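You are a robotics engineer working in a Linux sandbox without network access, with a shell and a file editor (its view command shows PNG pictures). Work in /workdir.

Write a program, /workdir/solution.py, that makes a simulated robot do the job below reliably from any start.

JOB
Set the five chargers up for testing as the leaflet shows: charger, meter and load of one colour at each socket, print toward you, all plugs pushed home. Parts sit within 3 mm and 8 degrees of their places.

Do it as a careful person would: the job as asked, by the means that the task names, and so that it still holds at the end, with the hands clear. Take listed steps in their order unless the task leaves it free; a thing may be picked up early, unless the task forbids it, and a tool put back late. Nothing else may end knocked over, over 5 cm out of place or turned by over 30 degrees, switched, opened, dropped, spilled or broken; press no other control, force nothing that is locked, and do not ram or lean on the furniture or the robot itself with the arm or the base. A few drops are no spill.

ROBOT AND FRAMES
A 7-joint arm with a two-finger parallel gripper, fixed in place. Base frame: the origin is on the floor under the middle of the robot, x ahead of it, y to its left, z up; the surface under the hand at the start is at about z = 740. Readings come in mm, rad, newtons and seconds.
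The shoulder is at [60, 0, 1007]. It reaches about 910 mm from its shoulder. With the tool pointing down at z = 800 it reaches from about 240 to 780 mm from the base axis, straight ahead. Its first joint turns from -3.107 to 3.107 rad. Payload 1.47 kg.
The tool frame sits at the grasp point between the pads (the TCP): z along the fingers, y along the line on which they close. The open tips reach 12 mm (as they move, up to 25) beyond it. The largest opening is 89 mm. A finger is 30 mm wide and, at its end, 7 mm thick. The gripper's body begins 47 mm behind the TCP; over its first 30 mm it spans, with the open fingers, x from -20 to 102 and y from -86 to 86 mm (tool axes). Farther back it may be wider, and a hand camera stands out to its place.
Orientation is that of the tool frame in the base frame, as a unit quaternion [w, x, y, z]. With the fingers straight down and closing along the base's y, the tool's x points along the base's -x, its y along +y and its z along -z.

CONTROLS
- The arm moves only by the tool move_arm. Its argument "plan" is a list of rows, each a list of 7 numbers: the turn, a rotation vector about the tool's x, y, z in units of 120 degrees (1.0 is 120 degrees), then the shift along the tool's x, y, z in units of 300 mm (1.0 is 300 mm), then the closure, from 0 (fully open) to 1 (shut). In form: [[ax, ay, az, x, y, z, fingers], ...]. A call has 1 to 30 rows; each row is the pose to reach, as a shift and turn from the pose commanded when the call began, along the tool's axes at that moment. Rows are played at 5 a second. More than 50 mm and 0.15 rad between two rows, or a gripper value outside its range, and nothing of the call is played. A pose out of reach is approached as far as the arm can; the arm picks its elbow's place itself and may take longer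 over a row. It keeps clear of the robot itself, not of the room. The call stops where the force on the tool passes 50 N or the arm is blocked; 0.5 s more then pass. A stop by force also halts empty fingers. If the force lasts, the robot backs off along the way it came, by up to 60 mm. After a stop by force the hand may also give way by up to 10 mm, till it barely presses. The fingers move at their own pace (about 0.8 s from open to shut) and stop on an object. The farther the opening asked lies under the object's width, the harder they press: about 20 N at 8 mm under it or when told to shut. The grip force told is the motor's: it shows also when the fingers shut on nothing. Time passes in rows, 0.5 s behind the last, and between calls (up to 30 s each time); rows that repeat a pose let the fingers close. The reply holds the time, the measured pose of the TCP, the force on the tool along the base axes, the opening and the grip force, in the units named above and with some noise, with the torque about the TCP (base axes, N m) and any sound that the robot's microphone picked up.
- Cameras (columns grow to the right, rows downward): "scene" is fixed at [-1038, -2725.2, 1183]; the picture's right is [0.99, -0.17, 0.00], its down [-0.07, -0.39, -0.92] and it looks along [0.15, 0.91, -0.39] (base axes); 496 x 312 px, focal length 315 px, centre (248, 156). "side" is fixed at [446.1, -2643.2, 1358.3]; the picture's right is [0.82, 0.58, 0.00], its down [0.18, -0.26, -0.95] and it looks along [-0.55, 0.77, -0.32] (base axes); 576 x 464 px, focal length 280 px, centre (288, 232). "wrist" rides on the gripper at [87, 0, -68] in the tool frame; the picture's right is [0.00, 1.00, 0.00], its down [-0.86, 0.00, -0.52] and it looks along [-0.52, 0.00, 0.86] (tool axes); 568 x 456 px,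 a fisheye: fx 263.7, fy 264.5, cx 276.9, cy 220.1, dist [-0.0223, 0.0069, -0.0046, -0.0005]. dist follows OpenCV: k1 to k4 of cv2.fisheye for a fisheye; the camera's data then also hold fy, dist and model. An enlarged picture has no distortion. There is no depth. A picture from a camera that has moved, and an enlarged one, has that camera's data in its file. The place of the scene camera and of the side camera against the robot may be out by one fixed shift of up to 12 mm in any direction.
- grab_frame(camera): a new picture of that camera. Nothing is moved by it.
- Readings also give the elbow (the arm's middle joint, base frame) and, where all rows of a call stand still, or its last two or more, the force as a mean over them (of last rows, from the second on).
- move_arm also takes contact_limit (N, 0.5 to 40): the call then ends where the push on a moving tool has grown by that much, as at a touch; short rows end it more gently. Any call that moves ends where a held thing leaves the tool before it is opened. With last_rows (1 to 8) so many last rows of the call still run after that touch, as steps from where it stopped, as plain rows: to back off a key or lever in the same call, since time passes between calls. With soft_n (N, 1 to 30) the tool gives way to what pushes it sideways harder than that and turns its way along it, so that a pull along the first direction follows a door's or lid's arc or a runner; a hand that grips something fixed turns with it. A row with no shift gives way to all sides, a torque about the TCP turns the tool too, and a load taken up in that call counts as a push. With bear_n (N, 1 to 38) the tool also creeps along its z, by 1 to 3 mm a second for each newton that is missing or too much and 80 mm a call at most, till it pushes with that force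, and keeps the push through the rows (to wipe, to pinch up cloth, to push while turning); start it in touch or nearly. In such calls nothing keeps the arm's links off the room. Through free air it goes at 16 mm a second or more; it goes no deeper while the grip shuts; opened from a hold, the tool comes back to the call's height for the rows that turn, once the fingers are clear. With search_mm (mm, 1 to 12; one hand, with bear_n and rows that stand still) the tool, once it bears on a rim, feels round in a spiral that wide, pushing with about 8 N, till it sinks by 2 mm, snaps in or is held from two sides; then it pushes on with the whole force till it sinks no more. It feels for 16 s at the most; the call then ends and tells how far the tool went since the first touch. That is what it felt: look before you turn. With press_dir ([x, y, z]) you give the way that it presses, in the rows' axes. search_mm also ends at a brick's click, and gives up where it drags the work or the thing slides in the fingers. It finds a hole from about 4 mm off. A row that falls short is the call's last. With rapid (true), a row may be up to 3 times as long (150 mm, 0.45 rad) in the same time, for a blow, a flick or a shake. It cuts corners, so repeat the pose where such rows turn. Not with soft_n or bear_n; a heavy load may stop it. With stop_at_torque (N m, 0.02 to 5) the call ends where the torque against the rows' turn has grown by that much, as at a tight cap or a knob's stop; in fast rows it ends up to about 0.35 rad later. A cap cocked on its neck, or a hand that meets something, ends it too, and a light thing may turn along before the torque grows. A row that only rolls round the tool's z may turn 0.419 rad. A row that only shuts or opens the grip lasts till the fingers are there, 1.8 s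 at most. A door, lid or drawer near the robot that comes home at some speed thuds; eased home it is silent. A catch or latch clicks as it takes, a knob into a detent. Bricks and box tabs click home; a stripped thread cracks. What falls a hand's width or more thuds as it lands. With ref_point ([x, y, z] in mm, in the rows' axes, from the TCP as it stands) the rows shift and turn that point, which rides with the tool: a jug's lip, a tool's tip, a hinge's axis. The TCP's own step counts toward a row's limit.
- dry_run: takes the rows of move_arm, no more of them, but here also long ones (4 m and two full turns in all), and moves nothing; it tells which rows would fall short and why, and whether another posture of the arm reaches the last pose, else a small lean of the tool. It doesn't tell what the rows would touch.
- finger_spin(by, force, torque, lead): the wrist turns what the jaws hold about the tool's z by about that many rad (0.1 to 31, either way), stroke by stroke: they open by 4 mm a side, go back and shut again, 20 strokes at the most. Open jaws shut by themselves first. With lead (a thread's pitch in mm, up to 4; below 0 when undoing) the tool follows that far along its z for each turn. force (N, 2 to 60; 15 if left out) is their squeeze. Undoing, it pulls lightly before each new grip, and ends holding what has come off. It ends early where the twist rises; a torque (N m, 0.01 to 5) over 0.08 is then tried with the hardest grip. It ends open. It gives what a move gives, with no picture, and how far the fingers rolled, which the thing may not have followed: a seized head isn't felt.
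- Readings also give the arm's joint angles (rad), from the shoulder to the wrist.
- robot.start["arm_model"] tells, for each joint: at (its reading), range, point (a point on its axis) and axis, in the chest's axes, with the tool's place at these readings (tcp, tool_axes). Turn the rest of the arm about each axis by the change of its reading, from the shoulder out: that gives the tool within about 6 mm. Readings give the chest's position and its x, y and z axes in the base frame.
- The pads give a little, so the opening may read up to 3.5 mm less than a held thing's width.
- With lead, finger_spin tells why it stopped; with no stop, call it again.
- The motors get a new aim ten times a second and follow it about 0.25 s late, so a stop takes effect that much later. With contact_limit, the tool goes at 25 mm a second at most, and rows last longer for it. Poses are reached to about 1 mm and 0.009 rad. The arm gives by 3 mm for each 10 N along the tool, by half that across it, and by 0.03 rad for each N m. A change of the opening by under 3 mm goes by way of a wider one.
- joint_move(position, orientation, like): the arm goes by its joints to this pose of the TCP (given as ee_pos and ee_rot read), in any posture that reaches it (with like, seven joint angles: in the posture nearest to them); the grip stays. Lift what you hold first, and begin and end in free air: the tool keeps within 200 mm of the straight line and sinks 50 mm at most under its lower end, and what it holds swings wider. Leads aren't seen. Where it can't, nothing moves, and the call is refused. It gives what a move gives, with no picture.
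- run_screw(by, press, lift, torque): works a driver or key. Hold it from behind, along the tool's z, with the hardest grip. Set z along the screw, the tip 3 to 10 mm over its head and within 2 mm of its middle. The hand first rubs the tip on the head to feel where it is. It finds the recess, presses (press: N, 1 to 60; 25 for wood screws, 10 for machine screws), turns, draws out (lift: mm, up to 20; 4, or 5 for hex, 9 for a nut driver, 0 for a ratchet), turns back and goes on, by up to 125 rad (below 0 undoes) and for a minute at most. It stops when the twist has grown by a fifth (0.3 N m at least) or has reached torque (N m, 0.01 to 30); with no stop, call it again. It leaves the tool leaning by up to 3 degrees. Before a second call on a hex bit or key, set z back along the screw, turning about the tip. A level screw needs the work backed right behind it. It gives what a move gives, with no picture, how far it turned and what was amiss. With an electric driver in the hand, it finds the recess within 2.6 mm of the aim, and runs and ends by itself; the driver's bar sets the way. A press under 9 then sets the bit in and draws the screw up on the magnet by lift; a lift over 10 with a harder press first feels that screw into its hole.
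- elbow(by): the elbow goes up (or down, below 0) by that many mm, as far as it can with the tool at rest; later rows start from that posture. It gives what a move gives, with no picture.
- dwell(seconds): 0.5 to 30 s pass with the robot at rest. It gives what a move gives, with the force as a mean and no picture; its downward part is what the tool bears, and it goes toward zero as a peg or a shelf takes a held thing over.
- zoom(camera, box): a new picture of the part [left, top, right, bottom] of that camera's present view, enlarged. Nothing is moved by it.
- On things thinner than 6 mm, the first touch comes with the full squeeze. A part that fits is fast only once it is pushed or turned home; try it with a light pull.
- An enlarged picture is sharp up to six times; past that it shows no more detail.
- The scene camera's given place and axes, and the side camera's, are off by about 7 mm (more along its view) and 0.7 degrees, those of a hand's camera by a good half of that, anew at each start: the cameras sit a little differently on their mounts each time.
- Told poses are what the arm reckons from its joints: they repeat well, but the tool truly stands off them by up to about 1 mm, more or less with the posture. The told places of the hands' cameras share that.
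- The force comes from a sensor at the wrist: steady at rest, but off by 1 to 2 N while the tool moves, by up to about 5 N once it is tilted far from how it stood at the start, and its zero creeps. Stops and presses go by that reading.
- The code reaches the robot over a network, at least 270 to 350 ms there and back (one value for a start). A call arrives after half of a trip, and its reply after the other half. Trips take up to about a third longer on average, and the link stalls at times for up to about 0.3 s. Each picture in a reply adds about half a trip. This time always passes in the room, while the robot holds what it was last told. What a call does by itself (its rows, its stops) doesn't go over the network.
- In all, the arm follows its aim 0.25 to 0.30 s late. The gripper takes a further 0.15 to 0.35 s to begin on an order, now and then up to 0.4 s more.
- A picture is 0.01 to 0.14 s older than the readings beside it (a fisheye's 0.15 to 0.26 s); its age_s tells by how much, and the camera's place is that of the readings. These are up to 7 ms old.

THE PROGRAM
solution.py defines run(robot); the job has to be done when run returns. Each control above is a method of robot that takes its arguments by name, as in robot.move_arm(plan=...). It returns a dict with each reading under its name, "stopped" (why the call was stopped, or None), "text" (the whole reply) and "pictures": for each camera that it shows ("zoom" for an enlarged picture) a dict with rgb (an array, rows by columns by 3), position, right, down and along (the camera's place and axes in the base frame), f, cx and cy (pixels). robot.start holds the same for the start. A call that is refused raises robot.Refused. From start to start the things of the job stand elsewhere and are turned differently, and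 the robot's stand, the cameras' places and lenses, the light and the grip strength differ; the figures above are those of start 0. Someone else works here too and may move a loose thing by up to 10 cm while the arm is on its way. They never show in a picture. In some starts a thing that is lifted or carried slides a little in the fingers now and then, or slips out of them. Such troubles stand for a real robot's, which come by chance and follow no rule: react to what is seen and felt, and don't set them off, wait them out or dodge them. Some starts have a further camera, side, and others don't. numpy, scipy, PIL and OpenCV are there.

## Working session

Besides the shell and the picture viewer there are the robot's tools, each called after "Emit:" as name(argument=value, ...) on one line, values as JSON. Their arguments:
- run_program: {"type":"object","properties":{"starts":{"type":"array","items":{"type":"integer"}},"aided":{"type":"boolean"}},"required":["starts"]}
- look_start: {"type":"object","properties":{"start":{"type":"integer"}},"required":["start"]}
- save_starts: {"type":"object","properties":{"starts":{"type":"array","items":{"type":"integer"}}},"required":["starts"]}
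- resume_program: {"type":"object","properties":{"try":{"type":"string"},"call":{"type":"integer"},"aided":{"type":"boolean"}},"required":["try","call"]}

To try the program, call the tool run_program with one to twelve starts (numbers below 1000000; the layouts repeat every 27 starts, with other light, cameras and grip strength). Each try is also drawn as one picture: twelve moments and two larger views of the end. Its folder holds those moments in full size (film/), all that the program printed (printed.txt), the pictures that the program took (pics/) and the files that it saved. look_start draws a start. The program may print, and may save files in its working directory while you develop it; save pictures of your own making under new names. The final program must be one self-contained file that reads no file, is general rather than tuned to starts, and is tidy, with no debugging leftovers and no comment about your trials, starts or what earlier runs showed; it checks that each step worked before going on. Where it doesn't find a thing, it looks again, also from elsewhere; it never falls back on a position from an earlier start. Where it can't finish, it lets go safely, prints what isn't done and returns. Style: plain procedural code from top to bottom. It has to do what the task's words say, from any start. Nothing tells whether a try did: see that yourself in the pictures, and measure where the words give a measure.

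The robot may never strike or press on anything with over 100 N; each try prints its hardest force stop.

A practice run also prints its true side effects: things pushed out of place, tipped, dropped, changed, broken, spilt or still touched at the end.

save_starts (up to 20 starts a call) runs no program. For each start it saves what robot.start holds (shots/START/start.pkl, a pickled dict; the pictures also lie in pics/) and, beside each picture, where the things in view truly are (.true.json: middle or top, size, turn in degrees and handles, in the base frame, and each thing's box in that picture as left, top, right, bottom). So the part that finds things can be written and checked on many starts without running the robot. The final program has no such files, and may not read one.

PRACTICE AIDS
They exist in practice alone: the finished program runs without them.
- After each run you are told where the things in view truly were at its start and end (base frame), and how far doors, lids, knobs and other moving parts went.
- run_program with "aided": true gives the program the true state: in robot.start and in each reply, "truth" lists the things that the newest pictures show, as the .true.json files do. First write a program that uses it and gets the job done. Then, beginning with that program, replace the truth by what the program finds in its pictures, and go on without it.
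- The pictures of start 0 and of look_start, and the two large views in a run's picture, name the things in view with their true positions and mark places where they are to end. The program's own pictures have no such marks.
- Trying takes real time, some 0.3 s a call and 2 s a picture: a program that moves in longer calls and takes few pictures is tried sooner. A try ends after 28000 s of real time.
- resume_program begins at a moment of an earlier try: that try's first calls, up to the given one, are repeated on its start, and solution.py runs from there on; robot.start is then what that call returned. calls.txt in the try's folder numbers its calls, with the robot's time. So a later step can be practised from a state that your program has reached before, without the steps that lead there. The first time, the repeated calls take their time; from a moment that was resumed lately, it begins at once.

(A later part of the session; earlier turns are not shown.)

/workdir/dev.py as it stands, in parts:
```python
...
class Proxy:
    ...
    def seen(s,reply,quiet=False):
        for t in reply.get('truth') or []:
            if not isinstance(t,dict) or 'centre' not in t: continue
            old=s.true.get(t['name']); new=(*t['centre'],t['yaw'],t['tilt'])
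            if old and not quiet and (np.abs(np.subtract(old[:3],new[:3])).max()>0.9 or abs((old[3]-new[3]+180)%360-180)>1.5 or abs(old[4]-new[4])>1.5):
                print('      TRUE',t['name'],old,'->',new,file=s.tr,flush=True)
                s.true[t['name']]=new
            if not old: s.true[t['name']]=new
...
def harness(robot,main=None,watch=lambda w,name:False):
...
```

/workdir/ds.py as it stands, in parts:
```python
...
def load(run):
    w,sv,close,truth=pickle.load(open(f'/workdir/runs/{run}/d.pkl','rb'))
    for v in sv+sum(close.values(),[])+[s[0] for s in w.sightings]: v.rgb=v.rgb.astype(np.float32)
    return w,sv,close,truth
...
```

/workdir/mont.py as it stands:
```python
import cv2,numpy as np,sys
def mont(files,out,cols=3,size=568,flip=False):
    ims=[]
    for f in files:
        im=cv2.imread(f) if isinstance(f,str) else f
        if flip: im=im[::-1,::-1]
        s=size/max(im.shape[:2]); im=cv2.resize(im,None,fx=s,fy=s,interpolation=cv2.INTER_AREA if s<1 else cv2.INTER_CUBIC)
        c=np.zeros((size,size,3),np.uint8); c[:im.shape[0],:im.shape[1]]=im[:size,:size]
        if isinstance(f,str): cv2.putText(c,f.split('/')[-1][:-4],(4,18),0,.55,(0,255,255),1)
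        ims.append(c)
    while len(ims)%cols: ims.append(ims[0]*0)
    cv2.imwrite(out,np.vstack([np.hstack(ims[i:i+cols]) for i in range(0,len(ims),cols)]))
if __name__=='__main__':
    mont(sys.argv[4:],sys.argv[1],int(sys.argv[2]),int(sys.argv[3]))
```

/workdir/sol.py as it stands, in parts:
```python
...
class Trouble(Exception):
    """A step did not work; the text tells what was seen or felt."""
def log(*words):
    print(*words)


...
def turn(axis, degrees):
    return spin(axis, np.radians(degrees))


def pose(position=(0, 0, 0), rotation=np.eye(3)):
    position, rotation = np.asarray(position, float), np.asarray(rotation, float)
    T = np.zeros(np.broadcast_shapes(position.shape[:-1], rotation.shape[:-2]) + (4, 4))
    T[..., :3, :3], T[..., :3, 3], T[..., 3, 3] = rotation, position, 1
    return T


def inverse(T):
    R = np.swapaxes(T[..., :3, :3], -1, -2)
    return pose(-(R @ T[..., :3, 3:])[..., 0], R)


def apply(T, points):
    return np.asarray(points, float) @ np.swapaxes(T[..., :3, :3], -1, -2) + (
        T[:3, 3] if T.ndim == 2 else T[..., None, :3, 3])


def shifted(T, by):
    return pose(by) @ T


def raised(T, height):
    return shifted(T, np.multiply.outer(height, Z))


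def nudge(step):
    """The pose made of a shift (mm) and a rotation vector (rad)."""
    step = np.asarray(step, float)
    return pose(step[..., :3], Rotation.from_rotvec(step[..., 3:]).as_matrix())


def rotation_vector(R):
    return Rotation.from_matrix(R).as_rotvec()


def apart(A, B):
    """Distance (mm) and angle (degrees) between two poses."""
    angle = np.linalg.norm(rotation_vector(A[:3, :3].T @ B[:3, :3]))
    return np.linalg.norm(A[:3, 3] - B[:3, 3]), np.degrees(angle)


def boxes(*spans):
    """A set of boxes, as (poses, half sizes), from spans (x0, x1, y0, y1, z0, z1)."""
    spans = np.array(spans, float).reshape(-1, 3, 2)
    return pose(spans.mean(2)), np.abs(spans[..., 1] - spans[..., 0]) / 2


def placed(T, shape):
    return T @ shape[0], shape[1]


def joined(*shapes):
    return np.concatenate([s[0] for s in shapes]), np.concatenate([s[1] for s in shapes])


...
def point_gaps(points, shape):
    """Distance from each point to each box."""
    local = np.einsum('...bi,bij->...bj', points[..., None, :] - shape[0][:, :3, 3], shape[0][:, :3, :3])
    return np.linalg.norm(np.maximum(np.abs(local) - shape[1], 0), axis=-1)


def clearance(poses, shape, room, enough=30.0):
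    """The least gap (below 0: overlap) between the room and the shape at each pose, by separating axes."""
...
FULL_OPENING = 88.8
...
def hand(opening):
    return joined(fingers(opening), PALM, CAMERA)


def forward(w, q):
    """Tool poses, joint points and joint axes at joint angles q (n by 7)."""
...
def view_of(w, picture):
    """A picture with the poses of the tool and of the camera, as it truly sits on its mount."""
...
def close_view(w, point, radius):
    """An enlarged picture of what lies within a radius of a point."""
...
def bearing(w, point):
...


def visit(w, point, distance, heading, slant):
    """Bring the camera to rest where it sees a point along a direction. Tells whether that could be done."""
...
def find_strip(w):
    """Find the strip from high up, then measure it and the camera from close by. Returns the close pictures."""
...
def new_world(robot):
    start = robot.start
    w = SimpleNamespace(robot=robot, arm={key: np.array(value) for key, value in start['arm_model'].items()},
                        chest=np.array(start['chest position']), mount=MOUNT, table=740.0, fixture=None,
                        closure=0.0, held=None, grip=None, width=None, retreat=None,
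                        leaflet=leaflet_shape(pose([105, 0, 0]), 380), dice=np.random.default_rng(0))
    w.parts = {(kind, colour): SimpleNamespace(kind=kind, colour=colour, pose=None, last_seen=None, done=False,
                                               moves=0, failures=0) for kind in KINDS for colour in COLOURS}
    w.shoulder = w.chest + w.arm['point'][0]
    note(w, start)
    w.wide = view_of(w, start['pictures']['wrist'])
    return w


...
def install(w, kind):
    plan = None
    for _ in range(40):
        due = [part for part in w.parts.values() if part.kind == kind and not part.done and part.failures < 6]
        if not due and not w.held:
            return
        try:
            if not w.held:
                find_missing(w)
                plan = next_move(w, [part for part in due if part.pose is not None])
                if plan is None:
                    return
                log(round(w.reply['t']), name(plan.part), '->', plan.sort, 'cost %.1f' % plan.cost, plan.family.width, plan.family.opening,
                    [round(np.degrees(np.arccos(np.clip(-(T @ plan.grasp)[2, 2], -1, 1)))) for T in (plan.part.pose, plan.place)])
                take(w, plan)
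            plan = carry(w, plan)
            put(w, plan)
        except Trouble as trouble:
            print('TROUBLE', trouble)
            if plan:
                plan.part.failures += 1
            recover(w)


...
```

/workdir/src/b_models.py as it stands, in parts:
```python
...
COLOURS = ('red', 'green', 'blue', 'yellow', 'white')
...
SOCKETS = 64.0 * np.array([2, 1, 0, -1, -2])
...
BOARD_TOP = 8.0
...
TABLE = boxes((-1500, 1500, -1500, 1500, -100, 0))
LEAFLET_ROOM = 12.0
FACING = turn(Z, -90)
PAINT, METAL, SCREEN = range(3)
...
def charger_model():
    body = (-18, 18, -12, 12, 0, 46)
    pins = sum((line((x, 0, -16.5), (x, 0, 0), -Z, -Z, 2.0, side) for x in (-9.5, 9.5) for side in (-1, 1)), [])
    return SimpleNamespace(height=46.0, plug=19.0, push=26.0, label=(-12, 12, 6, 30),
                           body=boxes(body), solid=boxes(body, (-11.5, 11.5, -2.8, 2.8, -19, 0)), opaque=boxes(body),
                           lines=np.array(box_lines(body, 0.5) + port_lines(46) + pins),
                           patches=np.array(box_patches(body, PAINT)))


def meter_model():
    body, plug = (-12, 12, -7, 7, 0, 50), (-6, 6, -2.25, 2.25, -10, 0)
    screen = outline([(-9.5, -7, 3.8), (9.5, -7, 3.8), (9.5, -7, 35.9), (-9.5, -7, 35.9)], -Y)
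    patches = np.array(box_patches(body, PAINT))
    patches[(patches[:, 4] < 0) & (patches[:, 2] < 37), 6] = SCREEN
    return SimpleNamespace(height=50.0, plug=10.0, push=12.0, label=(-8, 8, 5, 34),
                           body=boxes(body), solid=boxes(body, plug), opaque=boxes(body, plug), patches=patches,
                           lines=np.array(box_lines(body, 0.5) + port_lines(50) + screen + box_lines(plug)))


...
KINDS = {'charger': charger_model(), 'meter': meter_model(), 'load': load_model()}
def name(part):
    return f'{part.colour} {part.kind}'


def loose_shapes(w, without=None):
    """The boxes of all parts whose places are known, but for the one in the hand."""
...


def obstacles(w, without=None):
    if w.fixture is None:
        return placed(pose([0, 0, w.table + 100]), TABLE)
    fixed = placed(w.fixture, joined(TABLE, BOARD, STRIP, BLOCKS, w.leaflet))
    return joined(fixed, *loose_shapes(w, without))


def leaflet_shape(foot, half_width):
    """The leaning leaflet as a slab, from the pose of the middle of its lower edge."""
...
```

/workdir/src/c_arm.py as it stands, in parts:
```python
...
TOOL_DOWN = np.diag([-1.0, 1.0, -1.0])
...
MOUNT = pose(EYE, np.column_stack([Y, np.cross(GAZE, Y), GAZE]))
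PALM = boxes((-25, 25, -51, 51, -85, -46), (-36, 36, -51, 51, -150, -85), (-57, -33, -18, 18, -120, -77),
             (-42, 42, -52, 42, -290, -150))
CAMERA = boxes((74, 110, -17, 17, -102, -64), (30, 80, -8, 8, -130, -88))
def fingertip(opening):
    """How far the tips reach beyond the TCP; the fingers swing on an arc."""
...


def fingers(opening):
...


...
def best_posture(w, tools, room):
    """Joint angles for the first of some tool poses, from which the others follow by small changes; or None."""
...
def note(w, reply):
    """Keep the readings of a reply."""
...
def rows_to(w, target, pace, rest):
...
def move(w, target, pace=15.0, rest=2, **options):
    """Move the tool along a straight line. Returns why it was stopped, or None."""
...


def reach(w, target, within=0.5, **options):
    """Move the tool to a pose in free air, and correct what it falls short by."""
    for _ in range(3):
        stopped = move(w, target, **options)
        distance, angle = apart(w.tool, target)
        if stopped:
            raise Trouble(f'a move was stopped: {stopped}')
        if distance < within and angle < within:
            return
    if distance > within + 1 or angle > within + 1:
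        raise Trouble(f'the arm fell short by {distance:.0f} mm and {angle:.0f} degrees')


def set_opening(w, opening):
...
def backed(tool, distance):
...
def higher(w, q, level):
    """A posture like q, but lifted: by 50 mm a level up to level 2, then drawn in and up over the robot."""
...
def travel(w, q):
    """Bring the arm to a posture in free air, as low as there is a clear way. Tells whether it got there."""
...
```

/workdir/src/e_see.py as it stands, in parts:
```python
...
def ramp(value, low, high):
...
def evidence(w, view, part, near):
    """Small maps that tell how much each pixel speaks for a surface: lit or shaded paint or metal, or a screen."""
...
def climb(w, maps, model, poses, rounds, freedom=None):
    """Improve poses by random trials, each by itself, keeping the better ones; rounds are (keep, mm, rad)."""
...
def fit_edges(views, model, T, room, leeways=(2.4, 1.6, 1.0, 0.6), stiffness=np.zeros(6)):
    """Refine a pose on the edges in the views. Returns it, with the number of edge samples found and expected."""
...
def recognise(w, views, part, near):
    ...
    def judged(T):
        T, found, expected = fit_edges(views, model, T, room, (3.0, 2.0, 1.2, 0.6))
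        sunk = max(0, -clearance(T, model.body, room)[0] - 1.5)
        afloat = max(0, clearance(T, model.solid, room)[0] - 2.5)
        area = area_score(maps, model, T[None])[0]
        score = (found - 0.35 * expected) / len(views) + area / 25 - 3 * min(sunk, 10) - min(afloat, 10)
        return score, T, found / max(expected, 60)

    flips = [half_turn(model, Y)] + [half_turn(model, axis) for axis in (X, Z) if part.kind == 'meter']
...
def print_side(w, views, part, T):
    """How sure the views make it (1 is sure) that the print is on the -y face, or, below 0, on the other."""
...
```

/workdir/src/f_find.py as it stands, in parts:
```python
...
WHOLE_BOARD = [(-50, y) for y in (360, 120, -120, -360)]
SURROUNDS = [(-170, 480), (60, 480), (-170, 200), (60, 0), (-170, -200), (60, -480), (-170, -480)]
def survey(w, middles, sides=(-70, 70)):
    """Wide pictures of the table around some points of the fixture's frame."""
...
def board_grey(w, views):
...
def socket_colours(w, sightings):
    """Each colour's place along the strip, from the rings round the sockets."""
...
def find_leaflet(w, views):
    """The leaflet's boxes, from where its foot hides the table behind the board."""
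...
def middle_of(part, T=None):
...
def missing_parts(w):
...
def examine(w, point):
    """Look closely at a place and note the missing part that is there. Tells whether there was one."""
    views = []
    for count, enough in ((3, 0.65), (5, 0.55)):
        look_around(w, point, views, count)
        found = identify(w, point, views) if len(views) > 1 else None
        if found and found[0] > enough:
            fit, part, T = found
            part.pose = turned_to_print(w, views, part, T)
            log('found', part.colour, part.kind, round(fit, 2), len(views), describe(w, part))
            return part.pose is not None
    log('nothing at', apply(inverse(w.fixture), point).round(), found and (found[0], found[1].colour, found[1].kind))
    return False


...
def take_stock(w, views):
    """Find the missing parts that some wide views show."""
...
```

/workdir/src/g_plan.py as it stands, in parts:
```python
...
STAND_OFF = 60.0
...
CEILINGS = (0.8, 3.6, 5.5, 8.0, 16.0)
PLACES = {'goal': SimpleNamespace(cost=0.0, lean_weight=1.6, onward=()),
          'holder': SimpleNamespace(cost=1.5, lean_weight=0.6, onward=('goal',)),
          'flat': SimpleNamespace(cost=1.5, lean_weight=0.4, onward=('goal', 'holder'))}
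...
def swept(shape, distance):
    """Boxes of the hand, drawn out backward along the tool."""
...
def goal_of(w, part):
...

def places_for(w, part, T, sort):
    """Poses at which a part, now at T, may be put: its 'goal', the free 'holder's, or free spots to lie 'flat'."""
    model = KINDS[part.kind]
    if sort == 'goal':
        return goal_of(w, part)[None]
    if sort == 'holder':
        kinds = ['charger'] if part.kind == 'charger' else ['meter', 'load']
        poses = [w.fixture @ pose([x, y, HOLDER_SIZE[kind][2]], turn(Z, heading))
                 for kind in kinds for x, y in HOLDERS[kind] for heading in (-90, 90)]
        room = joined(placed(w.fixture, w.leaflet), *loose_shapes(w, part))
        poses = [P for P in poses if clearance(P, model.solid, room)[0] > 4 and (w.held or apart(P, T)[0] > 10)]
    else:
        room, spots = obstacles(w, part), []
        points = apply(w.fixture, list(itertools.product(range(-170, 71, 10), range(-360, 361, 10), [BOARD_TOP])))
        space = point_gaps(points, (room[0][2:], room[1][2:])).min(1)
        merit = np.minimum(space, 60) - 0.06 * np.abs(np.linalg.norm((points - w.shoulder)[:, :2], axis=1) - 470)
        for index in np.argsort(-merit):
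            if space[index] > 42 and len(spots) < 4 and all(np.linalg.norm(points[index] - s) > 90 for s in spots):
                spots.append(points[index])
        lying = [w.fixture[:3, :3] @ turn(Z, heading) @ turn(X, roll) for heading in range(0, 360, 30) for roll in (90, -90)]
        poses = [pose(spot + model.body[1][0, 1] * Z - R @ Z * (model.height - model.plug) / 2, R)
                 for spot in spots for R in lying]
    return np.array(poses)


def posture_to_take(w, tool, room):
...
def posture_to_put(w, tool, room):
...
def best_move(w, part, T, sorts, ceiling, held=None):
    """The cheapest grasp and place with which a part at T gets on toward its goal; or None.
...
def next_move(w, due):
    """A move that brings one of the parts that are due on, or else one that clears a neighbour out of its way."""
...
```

```bash
cd /workdir && cat runs/015_start0/trace.txt | cut -c1-250
```

```text
1 None grab_frame {'camera': 'scene'} None None  None None  
2 2.5 move_arm {'rows': 4, 'to': [0.0, 0.0, 0.0, 0.55]} [466.4, 93.8, 1006.0] [0.0, 0.0, 1.0, 0.0]  [-0.2, 0.0, -0.1] 40.0  
3 5.3 move_arm {'rows': 10, 'to': [113.4, -158.8, 134.0, 0.55]} [352.8, -64.5, 871.9] [0.0, 0.0, 1.0, 0.0]  [0.1, -0.1, 0.4] 40.0  
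4 6.7 move_arm {'rows': 3, 'to': [-0.2, -0.5, -0.1, 0.55]} [353.9, -65.6, 872.2] [0.0, 0.0, 1.0, 0.0]  [0.1, 0.2, 0.1] 40.0  
5 8.1 move_arm {'rows': 3, 'to': [0.9, 0.6, 0.2, 0.55]} [352.7, -65.2, 872.3] [0.0, 0.0, 1.0, 0.0]  [0.2, -0.1, -0.1] 40.0  
6 10.4 move_arm {'rows': 7, 'to': [-0.3, 0.2, 65.3, 0.55]} [352.8, -64.4, 806.7] [0.0, 0.0, 1.0, 0.0]  [0.1, -0.2, 0.2] 40.0  
7 11.8 move_arm {'rows': 3, 'to': [-0.2, -0.6, -0.3, 0.55]} [352.6, -65.3, 806.8] [0.0, 0.0, 1.0, 0.0]  [-0.1, 0.0, 0.2] 40.0  
8 13.2 move_arm {'rows': 3, 'to': [-0.4, 0.3, -0.2, 0.55]} [353.6, -64.6, 806.6] [0.0, 0.0, 1.0, 0.0]  [0.1, 0.3, 0.0] 40.0  
9 15.4 move_arm {'rows': 4, 'to': [0.0, 0.0, 0.0, 1.0]} [353.6, -64.5, 806.6] [0.0, 0.0, 1.0, 0.0]  [0.1, -0.1, 0.2] 23.9  
10 17.0 move_arm {'rows': 4, 'to': [0.0, 0.0, -30.0, 1.0]} [353.6, -64.9, 836.9] [0.0, 0.0, 1.0, 0.0]  [0.2, 0.0, -0.2] 23.9  
      TRUE yellow usb meter (353.0, -65.0, 782.0, -90.0, 0) -> (353.0, -65.0, 812.0, -90.0, 0)
11 18.6 move_arm {'rows': 4, 'to': [0.0, 0.0, -30.0, 1.0]} [353.5, -64.9, 867.5] [0.0, 0.0, 1.0, 0.0]  [0.4, -0.1, -0.3] 23.9  
      TRUE yellow usb meter (353.0, -65.0, 812.0, -90.0, 0) -> (353.0, -65.0, 843.0, -90.0, 0)
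12 None grab_frame {'camera': 'scene'} None None  None None  
```

```bash
cd /workdir && cat > t15.py <<'EOF'
import pickle,numpy as np,cv2
from mont import mont
ims=[]
for s in (0,1,2,3,5,6,8,9,11,14,18,22):
    st=pickle.load(open(f'shots/{s}/start.pkl','rb'))
    best=None
    for c in ('scene','side'):
        if c not in st['pictures']: continue
        p=st['pictures'][c]; R=np.array([p['right'],p['down'],p['along']])
        def pr(P):
            l=R@(np.array(P)-p['position']); return np.array([p['cx'],p['cy']])+p['f']*l[:2]/l[2],l[2]
        u,d=pr([0,0,1050]); sc=p['f']/d
        if best is None or sc>best[0]: best=(sc,u,p,[pr([x,0,z])[0] for x in (-200,-150,-100) for z in (700,1400)])
    sc,u,p,pts=best; h=500*sc; k=300/(2*h)
    M=np.array([[k,0,150-k*u[0]],[0,k,150-k*u[1]]])
    im=cv2.warpAffine(p['rgb'][...,::-1].copy(),M,(300,300),flags=cv2.INTER_CUBIC)
    for q in pts: cv2.circle(im,tuple(int(v) for v in M@[*q,1]),2,(0,0,255),-1)
    cv2.putText(im,f"{s} b={np.degrees(np.arctan2(st['ee_pos'][1],st['ee_pos'][0]-60)):.0f}",(4,18),0,.55,(0,255,255),1)
    ims.append(im)
mont(ims,'v/m.png',4,300)
EOF
python3 t15.py
```

```text
(no output)
```

View /workdir/v/m.png

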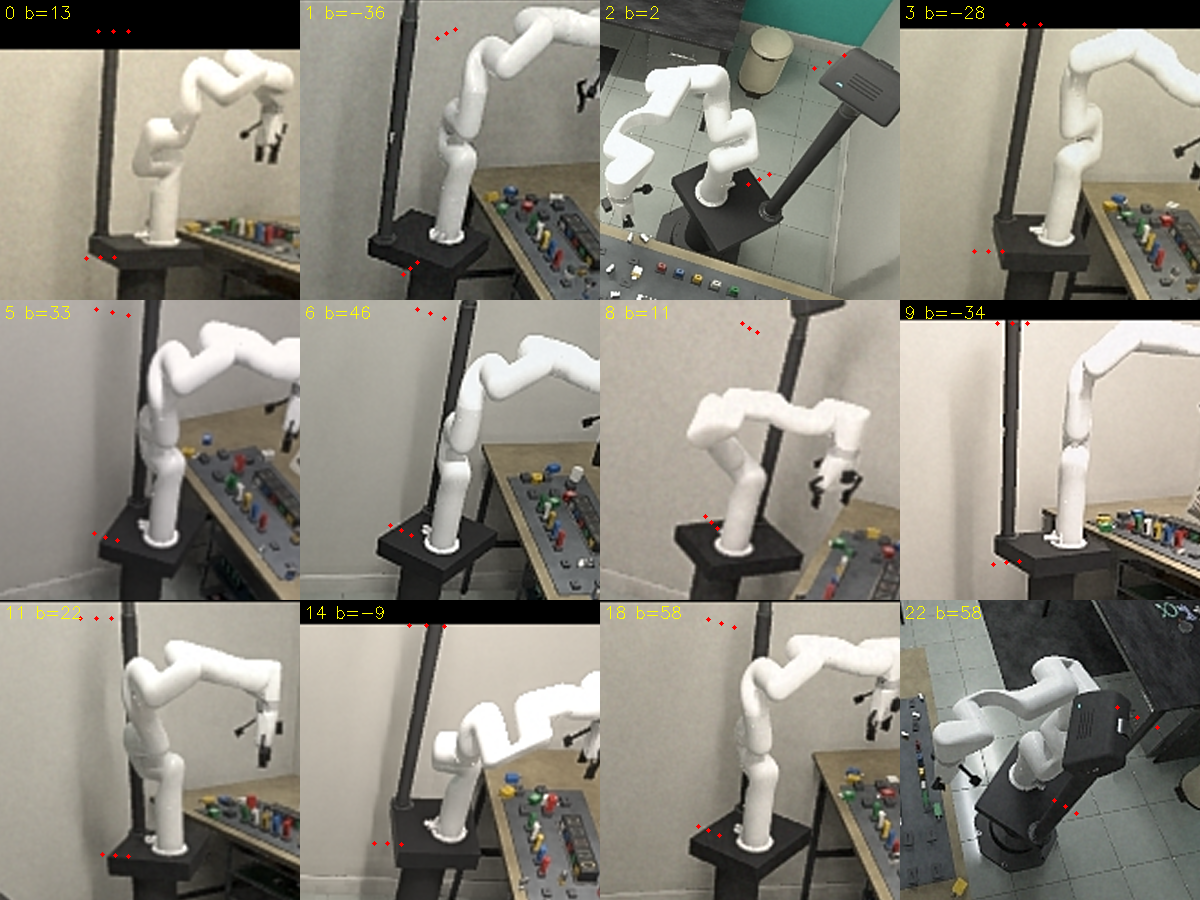

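```bash
cd /workdir && cat > t16.py <<'EOF'
import pickle,numpy as np,cv2
from mont import mont
xs=np.arange(-400,300,5.);ys=np.arange(-300,400,5.)
out=[]
pics=[]
for s in range(60):
    st=pickle.load(open(f'shots/{s}/start.pkl','rb'))
    for c in ('scene','side'):
        if c in st['pictures']: pics.append(st['pictures'][c])
for z in (720,780,900,1100,1300,1400,1450,1500,1550,1600,1650,1700):
    P=np.stack(np.broadcast_arrays(xs[:,None],ys[None],z),-1); tot=0;n=0
    for p in pics:
        R=np.array([p['right'],p['down'],p['along']]); l=(P-p['position'])@R.T
        u=(np.array([p['cx'],p['cy']])+p['f']*l[...,:2]/l[...,2:]).astype(np.float32)
        g=p['rgb'].max(2).astype(np.float32); v=cv2.remap(g,u,None,cv2.INTER_LINEAR,borderValue=-1)
        ok=(v>0)&(l[...,2]>0); tot=tot+ok*(v<90); n=n+ok
    d=tot/np.maximum(n,1); i,j=np.unravel_index(d.argmax(),d.shape); m=np.argwhere(d>0.85*d.max())
    print(z,d.max().round(2),xs[i],ys[j],xs[m[:,0]].min(),xs[m[:,0]].max(),ys[m[:,1]].min(),ys[m[:,1]].max())
EOF
timeout 300 python3 t16.py; python3 -c "
import pickle,numpy as np
st=pickle.load(open('shots/0/start.pkl','rb')); print(st['arm_model'])"
```

```text
720 0.95 -110.0 -30.0 -140.0 200.0 -170.0 185.0
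780 0.82 -95.0 110.0 -120.0 210.0 -300.0 190.0
900 0.69 -105.0 165.0 -120.0 -90.0 125.0 185.0
1100 0.54 -105.0 150.0 -120.0 -95.0 130.0 190.0
1300 0.71 -100.0 165.0 -120.0 -90.0 135.0 200.0
1400 0.85 -100.0 160.0 -115.0 -85.0 135.0 200.0
1450 0.84 -105.0 180.0 -120.0 -85.0 135.0 205.0
1500 0.97 -100.0 180.0 -130.0 -35.0 120.0 245.0
1550 1.0 -85.0 205.0 -125.0 -30.0 175.0 240.0
1600 0.61 -5.0 -205.0 -105.0 295.0 -300.0 270.0
1650 0.7 255.0 -45.0 40.0 295.0 -245.0 -10.0
1700 0.67 -80.0 -260.0 -160.0 295.0 -300.0 -5.0
{'at': [1.62351, -0.61785, -1.13307, 2.10609, -0.56653, 1.3645, -2.43857], 'range': [[-3.05433, 3.05433], [-2.02458, 2.05949], [-3.05433, 3.05433], [-0.05236, 3.15905], [-3.05433, 3.05433], [-1.65806, 3.10669], [-3.05433, 3.05433]], 'point': [[60.0, 0.0, 0.0], [60.0, 0.0, 0.0], [68.9, -169.5, 238.8], [115.5, -148.9, 251.7], [408.3, 44.9, 245.7], [408.3, 44.9, 245.7], [466.3, 94.0, 148.7]], 'axis': [[0.0, 0.0, 1.0], [-0.9986, -0.0527, 0.0], [0.0305, -0.5784, 0.8152], [-0.4622, 0.715, 0.5246], [0.7467, 0.6329, -0.2047], [-0.6467, 0.7628, -0.0009], [0.0007, -0.0005, -1.0]], 'slides': [False, False, False, False, False, False, False], 'tcp': [466.4, 93.9, -1.1], 'tool_axes': [[-1.0, -0.0002, -0.0007], [-0.0002, 1.0, -0.0005], [0.0007, -0.0005, -1.0]]}
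```

```bash
cd /workdir && cat > t17.py <<'EOF'
import re,pickle,numpy as np,sys,glob
from sol import *
st=pickle.load(open('shots/0/start.pkl','rb'))
w=new_world(SimpleNamespace(start=st))
MAST=boxes((-125,-85,135,175,700,1480))
def feats(q):
    T,p,a=forward(w,q[None]); e,wr=p[0,3],p[0,5]; bend=wr-343*a[0,4]
    up=w.shoulder+np.linspace(0,1,8)[:,None]*(e-w.shoulder); fo=bend+np.linspace(0,1,8)[:,None]*(wr-bend)
    base=w.shoulder-np.outer([0,40,80,120,160,200,240],Z)
    hb=point_gaps(apply(inverse(T[0]),base),hand(FULL_OPENING)).min()
    hu=point_gaps(apply(inverse(T[0]),up),hand(FULL_OPENING)).min()
    hf=point_gaps(apply(inverse(T[0]),fo[:5]),hand(FULL_OPENING)).min()
    return [int(v) for v in (point_gaps(np.r_[up,fo],MAST).min(),hb,hu,hf,np.linalg.norm(wr-base,axis=1).min(),np.linalg.norm(fo[:,None]-base,axis=2).min())]
ok={};bad={}
for f in sorted(glob.glob('runs/013*/log.txt')):
    for l in open(f):
        if l.startswith('refused'):
            a,b=[np.array(x.split(),float) for x in re.findall(r'\[(.*?)\]',l)]
            ok[tuple(a)]=1; bad[tuple(b)]=a
print('mast, hand-base, hand-upper, hand-fore, wrist-base, fore-base')
print('OK');  [print(feats(np.array(q)),np.array(q)) for q in ok]
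print('BAD'); [print(feats(np.array(q)),np.array(q),np.abs(a-q).max().round(1)) for q,a in bad.items()]
EOF
python3 t17.py
```

```text
mast, hand-base, hand-upper, hand-fore, wrist-base, fore-base
OK
[192, 284, 272, 115, 309, 283] [ 0.49 -0.84 -0.34  2.56 -1.42  0.45 -2.3 ]
[103, 157, 156, 106, 246, 230] [ 0.06 -1.02  0.27  2.78 -2.05  0.11 -2.08]
[74, 131, 130, 105, 237, 223] [-0.04 -1.07  0.38  2.81 -2.25 -0.   -2.03]
[198, 478, 372, 163, 538, 374] [-0.77  0.35 -0.1   1.59 -0.09  1.24  1.91]
[162, 315, 315, 149, 390, 337] [-0.83 -0.3   0.21  2.26  0.23  1.09  2.32]
[56, 178, 178, 146, 252, 235] [-0.9  -0.78  0.46  2.76  0.48  0.98  2.62]
[48, 169, 169, 148, 246, 230] [-0.9  -0.83  0.46  2.78  0.48  1.01  2.65]
[182, 265, 240, 108, 326, 295] [ 1.42  0.02 -0.21  2.5   1.61 -0.02 -0.16]
[95, 260, 208, 80, 364, 322] [ 2.07  0.22 -0.37  2.36  2.04 -0.57  0.25]
[115, 278, 208, 71, 387, 335] [ 2.    0.11 -0.32  2.27  2.19 -0.68  0.  ]
[85, 389, 306, 113, 422, 353] [ 2.01  0.05 -0.13  2.13  1.32  0.16  0.36]
[85, 392, 307, 114, 425, 354] [ 2.01  0.05 -0.13  2.12  1.32  0.17  0.36]
[168, 436, 371, 164, 486, 374] [ 1.37  0.17  0.02  1.85 -0.14  1.1   1.42]
[138, 419, 355, 146, 442, 361] [ 0.66 -0.13  0.72  2.05  0.23  0.96  2.06]
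[59, 357, 348, 140, 405, 345] [ 0.1  -0.35  1.27  2.2   0.5   0.87  2.55]
[48, 316, 311, 156, 400, 342] [ 0.37 -0.54  0.9   2.22  0.51  1.12  2.74]
[48, 316, 311, 156, 400, 342] [ 0.37 -0.54  0.9   2.22  0.5   1.12  2.74]
[49, 311, 308, 153, 395, 339] [ 0.44 -0.54  0.89  2.24  0.4   1.08  2.72]
BAD
[0, 65, 65, 99, 181, 171] [-0.36 -1.19  0.87  3.   -2.62 -0.23 -1.94] 1.2
[33, 104, 104, 103, 213, 202] [-0.15 -1.1   0.57  2.89 -2.32 -0.06 -2.03] 0.3
[0, 100, 96, 94, 213, 202] [-0.37 -1.22  0.71  2.89 -2.78 -0.36 -1.94] 0.7
[41, 114, 111, 102, 228, 215] [-0.15 -1.12  0.49  2.84 -2.41 -0.12 -2.01] 0.2
[42, 168, 158, 101, 286, 264] [-0.19 -1.08  0.41  2.64 -2.4  -0.19 -1.86] 0.2
[42, 144, 146, 147, 201, 191] [-0.93 -0.94  0.55  2.93  0.57  0.95  2.71] 0.2
[24, 144, 144, 156, 231, 218] [-0.88 -0.97  0.41  2.83  0.42  1.09  2.79] 0.2
[39, 159, 159, 151, 240, 225] [-0.89 -0.88  0.44  2.8   0.45  1.04  2.7 ] 0.1
[46, 269, 209, 66, 377, 329] [ 2.37  0.29 -0.51  2.31  2.21 -0.73  0.36] 0.9
[32, 351, 347, 141, 392, 338] [-0.08 -0.42  1.44  2.25  0.6   0.83  2.71] 0.2
[25, 353, 343, 149, 413, 349] [ 0.01 -0.48  1.29  2.17  0.59  0.99  2.71] 0.2
[41, 355, 347, 144, 410, 348] [ 0.05 -0.42  1.28  2.18  0.55  0.93  2.63] 0.1
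[52, 356, 349, 142, 408, 347] [ 0.08 -0.38  1.27  2.19  0.53  0.9   2.59] 0.0
[14, 343, 332, 132, 366, 323] [ 0.13 -0.45  1.43  2.35  0.17  0.64  2.67] 0.3
[34, 348, 341, 135, 385, 334] [ 0.12 -0.4   1.35  2.28  0.34  0.75  2.61] 0.2
[48, 352, 345, 138, 395, 339] [ 0.11 -0.37  1.31  2.24  0.42  0.81  2.58] 0.1
[12, 343, 341, 137, 385, 334] [ 0.24 -0.51  1.27  2.28  0.22  0.79  2.59] 0.3
[33, 349, 345, 138, 395, 339] [ 0.17 -0.43  1.27  2.24  0.36  0.83  2.57] 0.1
[45, 352, 347, 139, 400, 342] [ 0.13 -0.39  1.27  2.22  0.43  0.85  2.56] 0.1
[42, 308, 306, 149, 374, 328] [ 0.32 -0.53  1.    2.32  0.56  0.99  2.71] 0.1
[47, 331, 328, 144, 390, 337] [ 0.21 -0.44  1.13  2.26  0.53  0.93  2.63] 0.1
[50, 344, 339, 142, 397, 341] [ 0.15 -0.4   1.2   2.23  0.52  0.9   2.59] 0.1
[37, 298, 298, 139, 345, 308] [ 0.61 -0.52  0.96  2.43  0.13  0.79  2.67] 0.4
[47, 304, 303, 148, 374, 328] [ 0.49 -0.53  0.93  2.32  0.31  0.96  2.71] 0.2
[49, 310, 306, 152, 387, 335] [ 0.43 -0.53  0.91  2.27  0.41  1.04  2.73] 0.1
[46, 311, 310, 145, 374, 328] [ 0.7  -0.52  0.83  2.32  0.07  0.93  2.67] 0.4
[54, 307, 306, 151, 387, 335] [ 0.53 -0.53  0.86  2.27  0.29  1.03  2.71] 0.1
[57, 371, 340, 137, 390, 337] [ 0.07 -0.84  1.8   2.26 -0.32  0.74  2.71] 0.9
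[0, 334, 330, 145, 392, 338] [ 0.25 -0.69  1.35  2.25  0.04  0.91  2.71] 0.5
[10, 318, 314, 150, 392, 338] [ 0.35 -0.61  1.12  2.25  0.22  1.    2.72] 0.2
[43, 372, 344, 141, 395, 340] [ 0.16 -0.74  1.69  2.24 -0.4   0.84  2.67] 0.8
[0, 331, 327, 147, 395, 339] [ 0.3  -0.64  1.29  2.24  0.    0.96  2.69] 0.4
[16, 317, 314, 150, 395, 339] [ 0.37 -0.59  1.09  2.24  0.2   1.02  2.71] 0.2
```

```bash
cd /workdir && python3 - <<'EOF'
import re
def sub(f,a,b):
    s=open(f).read(); assert s.count(a)==1,(f,a,s.count(a)); open(f,'w').write(s.replace(a,b))
f='src/b_models.py'
sub(f,"LEAFLET_ROOM = 12.0\n","MAST = boxes((-130, -80, 130, 180, 700, 1480), (-150, -10, 100, 270, 1450, 1620))\nLEAFLET_ROOM = 12.0\n")
sub(f,"return placed(pose([0, 0, w.table + 100]), TABLE)","return joined(placed(pose([0, 0, w.table + 100]), TABLE), MAST)")
sub(f,"return joined(fixed, *loose_shapes(w, without))","return joined(fixed, MAST, *loose_shapes(w, without))")
sub(f,"push=26.0","push=32.0")
s=open(f).read().replace("push=12.0","push=18.0"); open(f,'w').write(s)
f='src/c_arm.py'
sub(f,"if distance > within + 1 or angle > within + 1:","if distance > within + 2 or angle > within + 2:")
f='src/e_see.py'
sub(f,"        return score, T, found / max(expected, 60)\n","        return score, T, found / max(expected, 60) - 0.02 * min(sunk, 10)\n")
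f='src/f_find.py'
sub(f,"((3, 0.65), (5, 0.55))","((3, 0.68), (5, 0.6))")
f='src/g_plan.py'
sub(f,'''def places_for(w, part, T, sort):''','''def free_spots(w, part):
    """A few points on the board that have room all round."""
    room, spots = obstacles(w, part), []
    points = apply(w.fixture, list(itertools.product(range(-170, 71, 10), range(-360, 361, 10), [BOARD_TOP])))
    space = point_gaps(points, (room[0][2:], room[1][2:])).min(1)
    merit = np.minimum(space, 60) - 0.06 * np.abs(np.linalg.norm((points - w.shoulder)[:, :2], axis=1) - 470)
    for index in np.argsort(-merit):
        if space[index] > 42 and len(spots) < 4 and all(np.linalg.norm(points[index] - s) > 90 for s in spots):
            spots.append(points[index])
    return spots


def places_for(w, part, T, sort):''')
s=open(f).read(); a=s.index("        room, spots = obstacles(w, part), []\n        points"); b=s.index("        lying = [")
s=s[:a]+s[b:]; s=s.replace("for spot in spots for R in lying]","for spot in free_spots(w, part) for R in lying]"); open(f,'w').write(s)
EOF
cat > src/h_act.py <<'EOF'

# ---------------------------------------------------------------- handling the parts

IN_HAND_PUSH = 12.0
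TIP_HALF = 7.0


def lose(w, part):
    """Forget where a part is, so that it will be looked for."""
    part.last_seen = middle_of(part, w.tool @ w.grip if part is w.held else part.pose)
    part.pose, part.done = None, False


def second_look(w, part):
    """From close by, make sure that a part is still where it was seen. Returns its refined pose."""
    note(w, w.robot.dwell(seconds=0.5))
    view, room = close_view(w, middle_of(part), 50), obstacles(w, part)
    room = joined(room, placed(w.tool @ w.grip, KINDS[w.held.kind].solid)) if w.held else room
    T, found, expected = fit_edges([view], KINDS[part.kind], part.pose, room, stiffness=np.full(6, 3.0))
    distance, angle = apart(T, part.pose)
    log('  second look', round(found / max(expected, 1), 2), expected, round(distance, 1), round(angle, 1), 'ink', round(print_side(w, [view], part, T), 1))
    if found < 0.45 * max(expected, 30) or distance > 4 or angle > 6:
        lose(w, part)
        raise Trouble(f'the {name(part)} is not where it was')
    return T


def take(w, plan):
    """Grasp a part as planned and lift it."""
    part, family = plan.part, plan.family
    set_opening(w, family.opening)
    if not travel(w, posture_to_take(w, part.pose @ plan.grasp, obstacles(w, part))):
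        raise Trouble(f'there is no clear way to the {name(part)}')
    part.pose = second_look(w, part)
    tool = part.pose @ plan.grasp
    try:
        reach(w, backed(tool, 45), 1.0)
        w.retreat = w.tool
        reach(w, tool, 1.0, contact_limit=5.0)
        miss = (inverse(tool) @ w.tool)[:3, 3] * [1, 0, 1]
        set_opening(w, 0)
        if abs(w.opening - family.width) > 2.5:
            raise Trouble(f'the grip on the {name(part)} is {w.opening:.1f} mm wide, not {family.width:.0f}')
    except Trouble:
        lose(w, part)
        set_opening(w, family.opening)
        raise
    log('  gripped', round(w.opening, 1), round(w.squeeze), w.force.round(1))
    w.held, w.grip, w.width, w.retreat = part, shifted(inverse(plan.grasp), -miss), family.width, None
    part.moves += 1
    stopped = move(w, raised(w.tool, 25), contact_limit=12.0) or move(w, raised(w.tool, STAND_OFF - 25))
    if stopped:
        raise Trouble(f'lifting the {name(part)} was stopped: {stopped}')


def check_grip(w):
    """Measure how the part sits in the fingers. Tells whether that is about as it was thought to be."""
    part, model, room = w.held, KINDS[w.held.kind], obstacles(w)
    view = close_view(w, middle_of(part, w.tool @ w.grip), 45)
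    closing = np.abs(w.grip[1, :3]).round()
    stiffness = np.r_[np.full(3, 0.2), np.where(closing, 0.2, 1000)]

    def judged(T):
        T, found, expected = fit_edges([view], model, T, room, stiffness=stiffness)
        return found / max(expected, 40), inverse(view.tool) @ T

    fit, grip = judged(view.tool @ w.grip)
    if fit < 0.7:
        freedom, middle = np.r_[1 - closing, closing], pose([0, 0, model.height / 2])
        steps = w.dice.normal(size=(200, 6)) * np.repeat([7, 0.25], 3) * freedom
        poses = climb(w, [evidence(w, view, part, middle_of(part, view.tool @ w.grip))], model,
                      view.tool @ w.grip @ middle @ nudge(steps) @ inverse(middle), [(40, 3, 0.1), (24, 1, 0.05)], freedom)
        fit, grip = max([(fit + 0.04, grip)] + [judged(T) for T in poses], key=lambda entry: entry[0])
    step = inverse(w.grip) @ grip
    log('  in hand', round(fit, 2), step[:3, 3].round(2), np.degrees(rotation_vector(step[:3, :3])).round(1),
        'ink', round(print_side(w, [view], part, view.tool @ grip), 1))
    grip[1, 3] = w.grip[1, 3]
    step, (distance, angle) = inverse(w.grip) @ grip, apart(grip, w.grip)
    slid = fit > 0.4 and (distance > 2 or angle > 2.5)
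    trust = 1.0 if slid else 0.7 * ramp(fit, 0.6, 0.95)
    w.grip = w.grip @ nudge(trust * np.r_[step[:3, 3], rotation_vector(step[:3, :3])])
    return not slid


def carry(w, plan):
    """Bring the held part over its place, choosing another place where the grip no longer suits. Returns the plan."""
    part = w.held
    for _ in range(5):
        room, tool = obstacles(w), plan.place @ inverse(w.grip)
        held = SimpleNamespace(width=w.width, opening=plan.family.opening, tools=inverse(w.grip)[None],
                               costs=np.zeros(1), headings=np.zeros(1, int))
        sorts = [sort for sort in PLACES if sort != 'goal' or is_due(w, part)]
        fits = (clearance(tool, fingers(w.width), room)[0] > 0.3 and clearance(tool, fingers(held.opening), room)[0] > 0
                and clearance(tool, joined(PALM, CAMERA), room)[0] > 3 and plan.sort in sorts)
        q = posture_to_put(w, tool, room) if fits else None
        if q is None:
            plan = next(filter(None, (best_move(w, part, w.tool @ w.grip, [sort], CEILINGS[-1], held)
                                      for sort in sorts)), None)
            if plan is None:
                break
            continue
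        if not travel(w, q):
            break
        reach(w, raised(tool, KINDS[part.kind].plug + 18), 1.5)
        if check_grip(w):
            return plan
        reach(w, raised(w.tool, 25), 2.0)
    raise Trouble(f'the {name(part)} could not be brought to a place')


def height_over(w, place):
    return (w.tool @ w.grip)[2, 3] - place[2, 3]


def press(w, force, **options):
    """Push straight down with a force. Tells whether a plug was heard to snap in."""
    move(w, w.tool, rest=8, bear_n=force, press_dir=(w.tool[:3, :3].T @ -Z).tolist(), **options)
    return 'snap' in w.reply['text']


def insert(w, place, home):
    """Lower the held part's plug into a socket or a holder, and push it on if asked. Tells whether it snapped in."""
    model = KINDS[w.held.kind]
    reach(w, raised(place @ inverse(w.grip), model.plug + 3), 0.35)
    stopped = move(w, raised(w.tool, (4.5 if home else -1) - height_over(w, place)), pace=3.0, contact_limit=7.0)
    log('  lowered', (inverse(place) @ w.tool @ w.grip)[:3, 3].round(1), w.force.round(1), bool(stopped))
    snapped = 'snap' in w.reply['text']
    if height_over(w, place) > model.plug - 3:
        snapped = press(w, 10.0, search_mm=3.0)
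        log('  searched', snapped, (inverse(place) @ w.tool @ w.grip)[:3, 3].round(1))
    if home and not snapped and height_over(w, place) < model.plug - 3:
        snapped = press(w, IN_HAND_PUSH)
        log('  pushed', snapped, (inverse(place) @ w.tool @ w.grip)[:3, 3].round(1), w.force.round(1))
        if not snapped:
            check_grip(w)
    if not -5 < height_over(w, place) < model.plug - 3:
        raise Trouble(f'the plug of the {name(w.held)} did not go in')
    return snapped and height_over(w, place) < 2


def release(w, opening):
    """Take the load off the held part, open the fingers and draw them back."""
    if w.force[2] > 4:
        move(w, raised(w.tool, (w.force[2] - 2) / 3))
    w.held = None
    set_opening(w, opening)
    reach(w, backed(w.tool, STAND_OFF), 3.0)


def put(w, plan):
    """Put the held part in its place and let go."""
    part = w.held
    if plan.sort == 'flat':
        reach(w, raised(plan.place @ inverse(w.grip), 4), 0.5)
        move(w, raised(w.tool, -6), pace=2.0, contact_limit=3.0)
    else:
        part.done = insert(w, plan.place, plan.sort == 'goal')
    part.pose = plan.place
    release(w, plan.family.opening)


def set_down(w):
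    """Lower the held part onto a free spot just as it is held, and let go."""
    for spot in free_spots(w, w.held):
        tool = pose(spot + 100 * Z, turn(Z, bearing(w, spot)) @ TOOL_DOWN)
        q = best_posture(w, raised(tool, np.array([0.0, -70.0])), obstacles(w))
        if q is not None and travel(w, q):
            break
    move(w, raised(w.tool, w.table - w.tool[2, 3]), contact_limit=3.0)
    lose(w, w.held)
    release(w, w.width + 10)


def pressing_stance(w, part):
    """For a push on a part's top: the posture over it, the tool's pose, and the point of the tips that touches."""
    room, top = obstacles(w, part), apply(goal_of(w, part), KINDS[part.kind].height * Z)
    for lean in (0, 12, -12, 24, -24):
        tip, options = np.array([0, TIP_HALF * np.sign(lean), fingertip(0)]), []
        for heading in range(0, 360, 45):
            R = w.fixture[:3, :3] @ turn(Z, heading) @ TOOL_DOWN @ turn(X, lean)
            tool = pose(top - R @ tip, R)
            q = best_posture(w, raised(tool, np.array([STAND_OFF, 0])), room)
            if q is not None and clearance(raised(tool, 6), swept(hand(0), STAND_OFF), room)[0] > 5:
                options.append((np.abs(q - w.joints).max() + abs(q[2]), heading, q, tool))
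        if options:
            return *min(options)[2:], tip
    raise Trouble(f'the top of the {name(part)} is out of reach')


def press_home(w, colour):
    """Push a stack down with the shut fingertips, and feel by its height that its plugs are home."""
    stack = list(itertools.takewhile(lambda part: is_seated(w, part), stack_of(w, colour)))
    q, tool, tip = pressing_stance(w, stack[-1])
    set_opening(w, 0)
    if not travel(w, q):
        raise Trouble(f'there is no clear way to the {name(stack[-1])}')
    reach(w, raised(tool, KINDS[stack[-1].kind].plug + 3), 1.0)
    snapped = False
    if move(w, raised(tool, -4), pace=3.0, contact_limit=4.0):
        log('  touched', (apply(w.tool, tip) - apply(tool, tip)).round(1), w.force.round(1))
        snapped = press(w, max(KINDS[part.kind].push for part in stack if not part.done))
    height = (apply(w.tool, tip) - apply(tool, tip))[2]
    log('  pressed', colour, snapped, (apply(w.tool, tip) - apply(tool, tip)).round(1), w.force.round(1))
    reach(w, raised(w.tool, STAND_OFF), 3.0)
    home = -3 < height < (2.0 if snapped else 1.0)
    for part in stack:
        if home:
            part.pose, part.done = goal_of(w, part), True
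        elif not part.done:
            part.failures += 1
            lose(w, part)


def inspect(w, tolerance):
    """Look at each stack from two sides; a part that isn't seen at its goal is no longer done."""
    set_opening(w, FULL_OPENING)
    heading = np.degrees(np.arctan2(w.fixture[1, 0], w.fixture[0, 0]))
    views = {colour: [] for colour in sorted(COLOURS, key=w.sockets.get)}
    for side, colour in itertools.product((25, -25, 155, -155, 60, -60), views):
        point = middle_of(w.parts['meter', colour])
        if len(views[colour]) < 2 and any(visit(w, point, 240, heading + side, slant) for slant in (55, 42, 30)):
            views[colour].append(close_view(w, point, 80))
    for part in list(w.parts.values()):
        goal = goal_of(w, part)
        T, found, expected = fit_edges(views[part.colour], KINDS[part.kind], goal, obstacles(w, part),
                                       (4.0, 2.4, 1.6, 1.0, 0.6), np.full(6, 1.0))
        distance, angle = apart(T, goal)
        log('inspected', name(part), len(views[part.colour]), round(found / max(expected, 1), 2), expected, (inverse(goal) @ T)[:3, 3].round(1), round(angle, 1), 'ink', round(print_side(w, views[part.colour], part, T), 1))
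        if found < 0.45 * expected:
            lose(w, part)
        elif distance > tolerance or angle > 3 * tolerance:
            part.pose, part.done = T, False
EOF
python3 - <<'EOF'
def sub(f,a,b):
    s=open(f).read(); assert s.count(a)==1,(f,a,s.count(a)); open(f,'w').write(s.replace(a,b))
sub('/workdir/src/g_plan.py','''def free_spots(w, part):''','''def stack_of(w, colour):
    return [w.parts[kind, colour] for kind in KINDS]


def is_due(w, part):
    """Whether a part's turn has come: all parts of the earlier kinds are in."""
    earlier = list(KINDS)[:list(KINDS).index(part.kind)]
    return not part.done and all(other.done for other in w.parts.values() if other.kind in earlier)


def is_seated(w, part):
    """Whether a part stands at its goal with the plug entered, home or not."""
    if part.pose is None:
        return False
    goal = goal_of(w, part)
    x, y, z = (inverse(goal) @ part.pose)[:3, 3]
    return np.hypot(x, y) < 4 and z < KINDS[part.kind].plug - 3 and apart(goal, part.pose)[1] < 10


def free_spots(w, part):''')
EOF
cat > src/z_main.py <<'EOF'


# ---------------------------------------------------------------- the job

def new_world(robot):
    start = robot.start
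    w = SimpleNamespace(robot=robot, arm={key: np.array(value) for key, value in start['arm_model'].items()},
                        chest=np.array(start['chest position']), mount=MOUNT, table=740.0, fixture=None,
                        closure=0.0, held=None, grip=None, width=None, retreat=None, plan=None, stalls=0, inspections=0,
                        leaflet=leaflet_shape(pose([105, 0, 0]), 380), dice=np.random.default_rng(0))
    w.parts = {(kind, colour): SimpleNamespace(kind=kind, colour=colour, pose=None, last_seen=None, done=False,
                                               moves=0, failures=0) for kind in KINDS for colour in COLOURS}
    w.shoulder = w.chest + w.arm['point'][0]
    note(w, start)
    w.wide = view_of(w, start['pictures']['wrist'])
    return w


def search_all_over(w):
    for middles, sides in ((WHOLE_BOARD, (-40, 100, -100)), (WHOLE_BOARD + SURROUNDS, (-110, 0, 110))):
        if missing_parts(w):
            set_opening(w, FULL_OPENING)
            take_stock(w, survey(w, middles, sides))


def find_lost(w):
    """Look for the parts that have got lost: round where they were last, then all over."""
    lost = [part for part in missing_parts(w) if part.last_seen is not None]
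    for part in lost:
        point, part.last_seen = part.last_seen, None
        if part.pose is None:
            set_opening(w, FULL_OPENING)
            take_stock(w, survey(w, [apply(inverse(w.fixture), point)[:2]], (-100, 0, 100)))
        if part.pose is None:
            examine(w, point)
    if any(part.pose is None for part in lost):
        search_all_over(w)


def get_bearings(w):
    """Find the strip, the leaflet and the parts."""
    sightings = find_strip(w)
    views = survey(w, WHOLE_BOARD)
    w.grey = board_grey(w, views)
    w.sockets, w.leaflet = socket_colours(w, sightings), find_leaflet(w, views)
    take_stock(w, views)
    search_all_over(w)


def step(w):
    """Do the next thing that the job needs. Tells whether there is more to do."""
    if w.held:
        support = [part for part in stack_of(w, w.held.colour) if part.done][-1:]
        if w.setbacks > 3:
            set_down(w)
        else:
            w.plan = carry(w, w.plan)
            if w.setbacks and support and w.plan.sort == 'goal':
                second_look(w, support[0])
            put(w, w.plan)
        return True
    w.plan, w.setbacks = None, 0
    find_lost(w)
    due = [part for part in w.parts.values() if is_due(w, part)]
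    if not due:
        w.inspections += 1
        inspect(w, 1.5 if w.inspections == 1 else 2.8)
        return w.inspections < 4 and not all(part.done for part in w.parts.values())
    due = [part for part in due if part.pose is not None and part.failures < 10]
    seated = [part for part in due if is_seated(w, part)]
    if seated:
        w.plan = SimpleNamespace(part=seated[0])
        press_home(w, seated[0].colour)
        return True
    w.plan = plan = next_move(w, due)
    if w.plan:
        log(round(w.reply['t']), name(plan.part), '->', plan.sort, 'cost %.1f' % plan.cost, plan.family.width, plan.family.opening,
            [round(np.degrees(np.arccos(np.clip(-(T @ plan.grasp)[2, 2], -1, 1)))) for T in (plan.part.pose, plan.place)])
        take(w, w.plan)
        return True
    w.stalls += 1
    log('stalled', [name(part) for part in due])
    for part in due:
        lose(w, part)
    if not due:
        search_all_over(w)
    return w.stalls < 4


def recover(w):
    """After a step that failed, note it and get the hand into free air."""
    w.setbacks += 1
    if w.plan:
        w.plan.part.failures += 1
    if w.held and w.opening < w.width - 4:
        lose(w, w.held)
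        w.held = None
    target, w.retreat = raised(w.tool, 30) if w.retreat is None else w.retreat, None
    note(w, w.robot.move_arm(plan=rows_to(w, target, 15.0, 2)))


def attempt(w, action):
    """Run an action; where it fails, tell why, recover and return None."""
    try:
        return action(w) or False
    except Trouble as trouble:
        print(f'Setback: {trouble}.')
        recover(w)
        return None


def run(robot):
    w = new_world(robot)
    w.setbacks = 0
    if any(attempt(w, get_bearings) is not None for _ in range(3)):
        for _ in range(150):
            if attempt(w, step) is False:
                break
    if w.held:
        attempt(w, set_down)
    attempt(w, lambda w: travel(w, higher(w, w.joints, 2)))
    undone = [name(part) for part in w.parts.values() if not part.done]
    print(f"Not done: {', '.join(undone)}." if undone else 'All five stacks are set up.')
EOF
./build.sh && python3 -c "import sol" && cat > solution.py <<'EOF'
import sys; sys.path.insert(0,'/workdir')
import dev
def run(robot):
    dev.harness(robot,watch=lambda w,name:name=='zoom' and any(p.moves for p in w.parts.values()))
EOF
python3 - <<'EOF'
import sys; sys.path.insert(0,'/workdir')
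from ds import *
w,sv,close,truth=load('012_start0')
w.sockets=dict(zip(('white','blue','red','green','yellow'),SOCKETS))
w.parts={(k,c):SimpleNamespace(kind=k,colour=c,pose=None,last_seen=None,done=False,moves=0,failures=0) for k in KINDS for c in COLOURS}
w.leaflet=leaflet_shape(pose([160,0,0]),220); w.held=None
for c in COLOURS:
    q,tool,tip=pressing_stance(w,w.parts['charger',c]); print(q.round(2),tool[:3,3].round(),tip)
for lean in (12,-12): 
    R=TOOL_DOWN@turn(X,lean); print(lean,(R@[0,7*np.sign(lean),0])[2])
print(np.round(free_spots(w,None)))
EOF
```

```text
[ 0.42 -0.02 -0.57  2.2  -0.02  0.96 -0.13] [503. -65. 861.] [ 0.          0.         24.68749868]
[-0.1   0.02 -0.19  2.15  0.01  0.97 -0.29] [ 503. -129.  861.] [ 0.          0.         24.68749868]
[ 0.15 -0.04 -0.15  2.22 -0.01  0.96  0.79] [503.  -1. 861.] [ 0.          0.         24.68749868]
[-0.31  0.09 -0.11  2.07  0.01  0.98  0.36] [ 503. -193.  861.] [ 0.          0.         24.68749868]
[ 0.8  -0.03 -0.65  2.2  -0.02  0.96  0.94] [503.  63. 861.] [ 0.          0.         24.68749868]
12 -1.4553818357243153
-12 -1.4553818357243153
[[ 573.  165.  748.]
 [ 573. -305.  748.]
 [ 393. -365.  748.]
 [ 573. -425.  748.]]
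```

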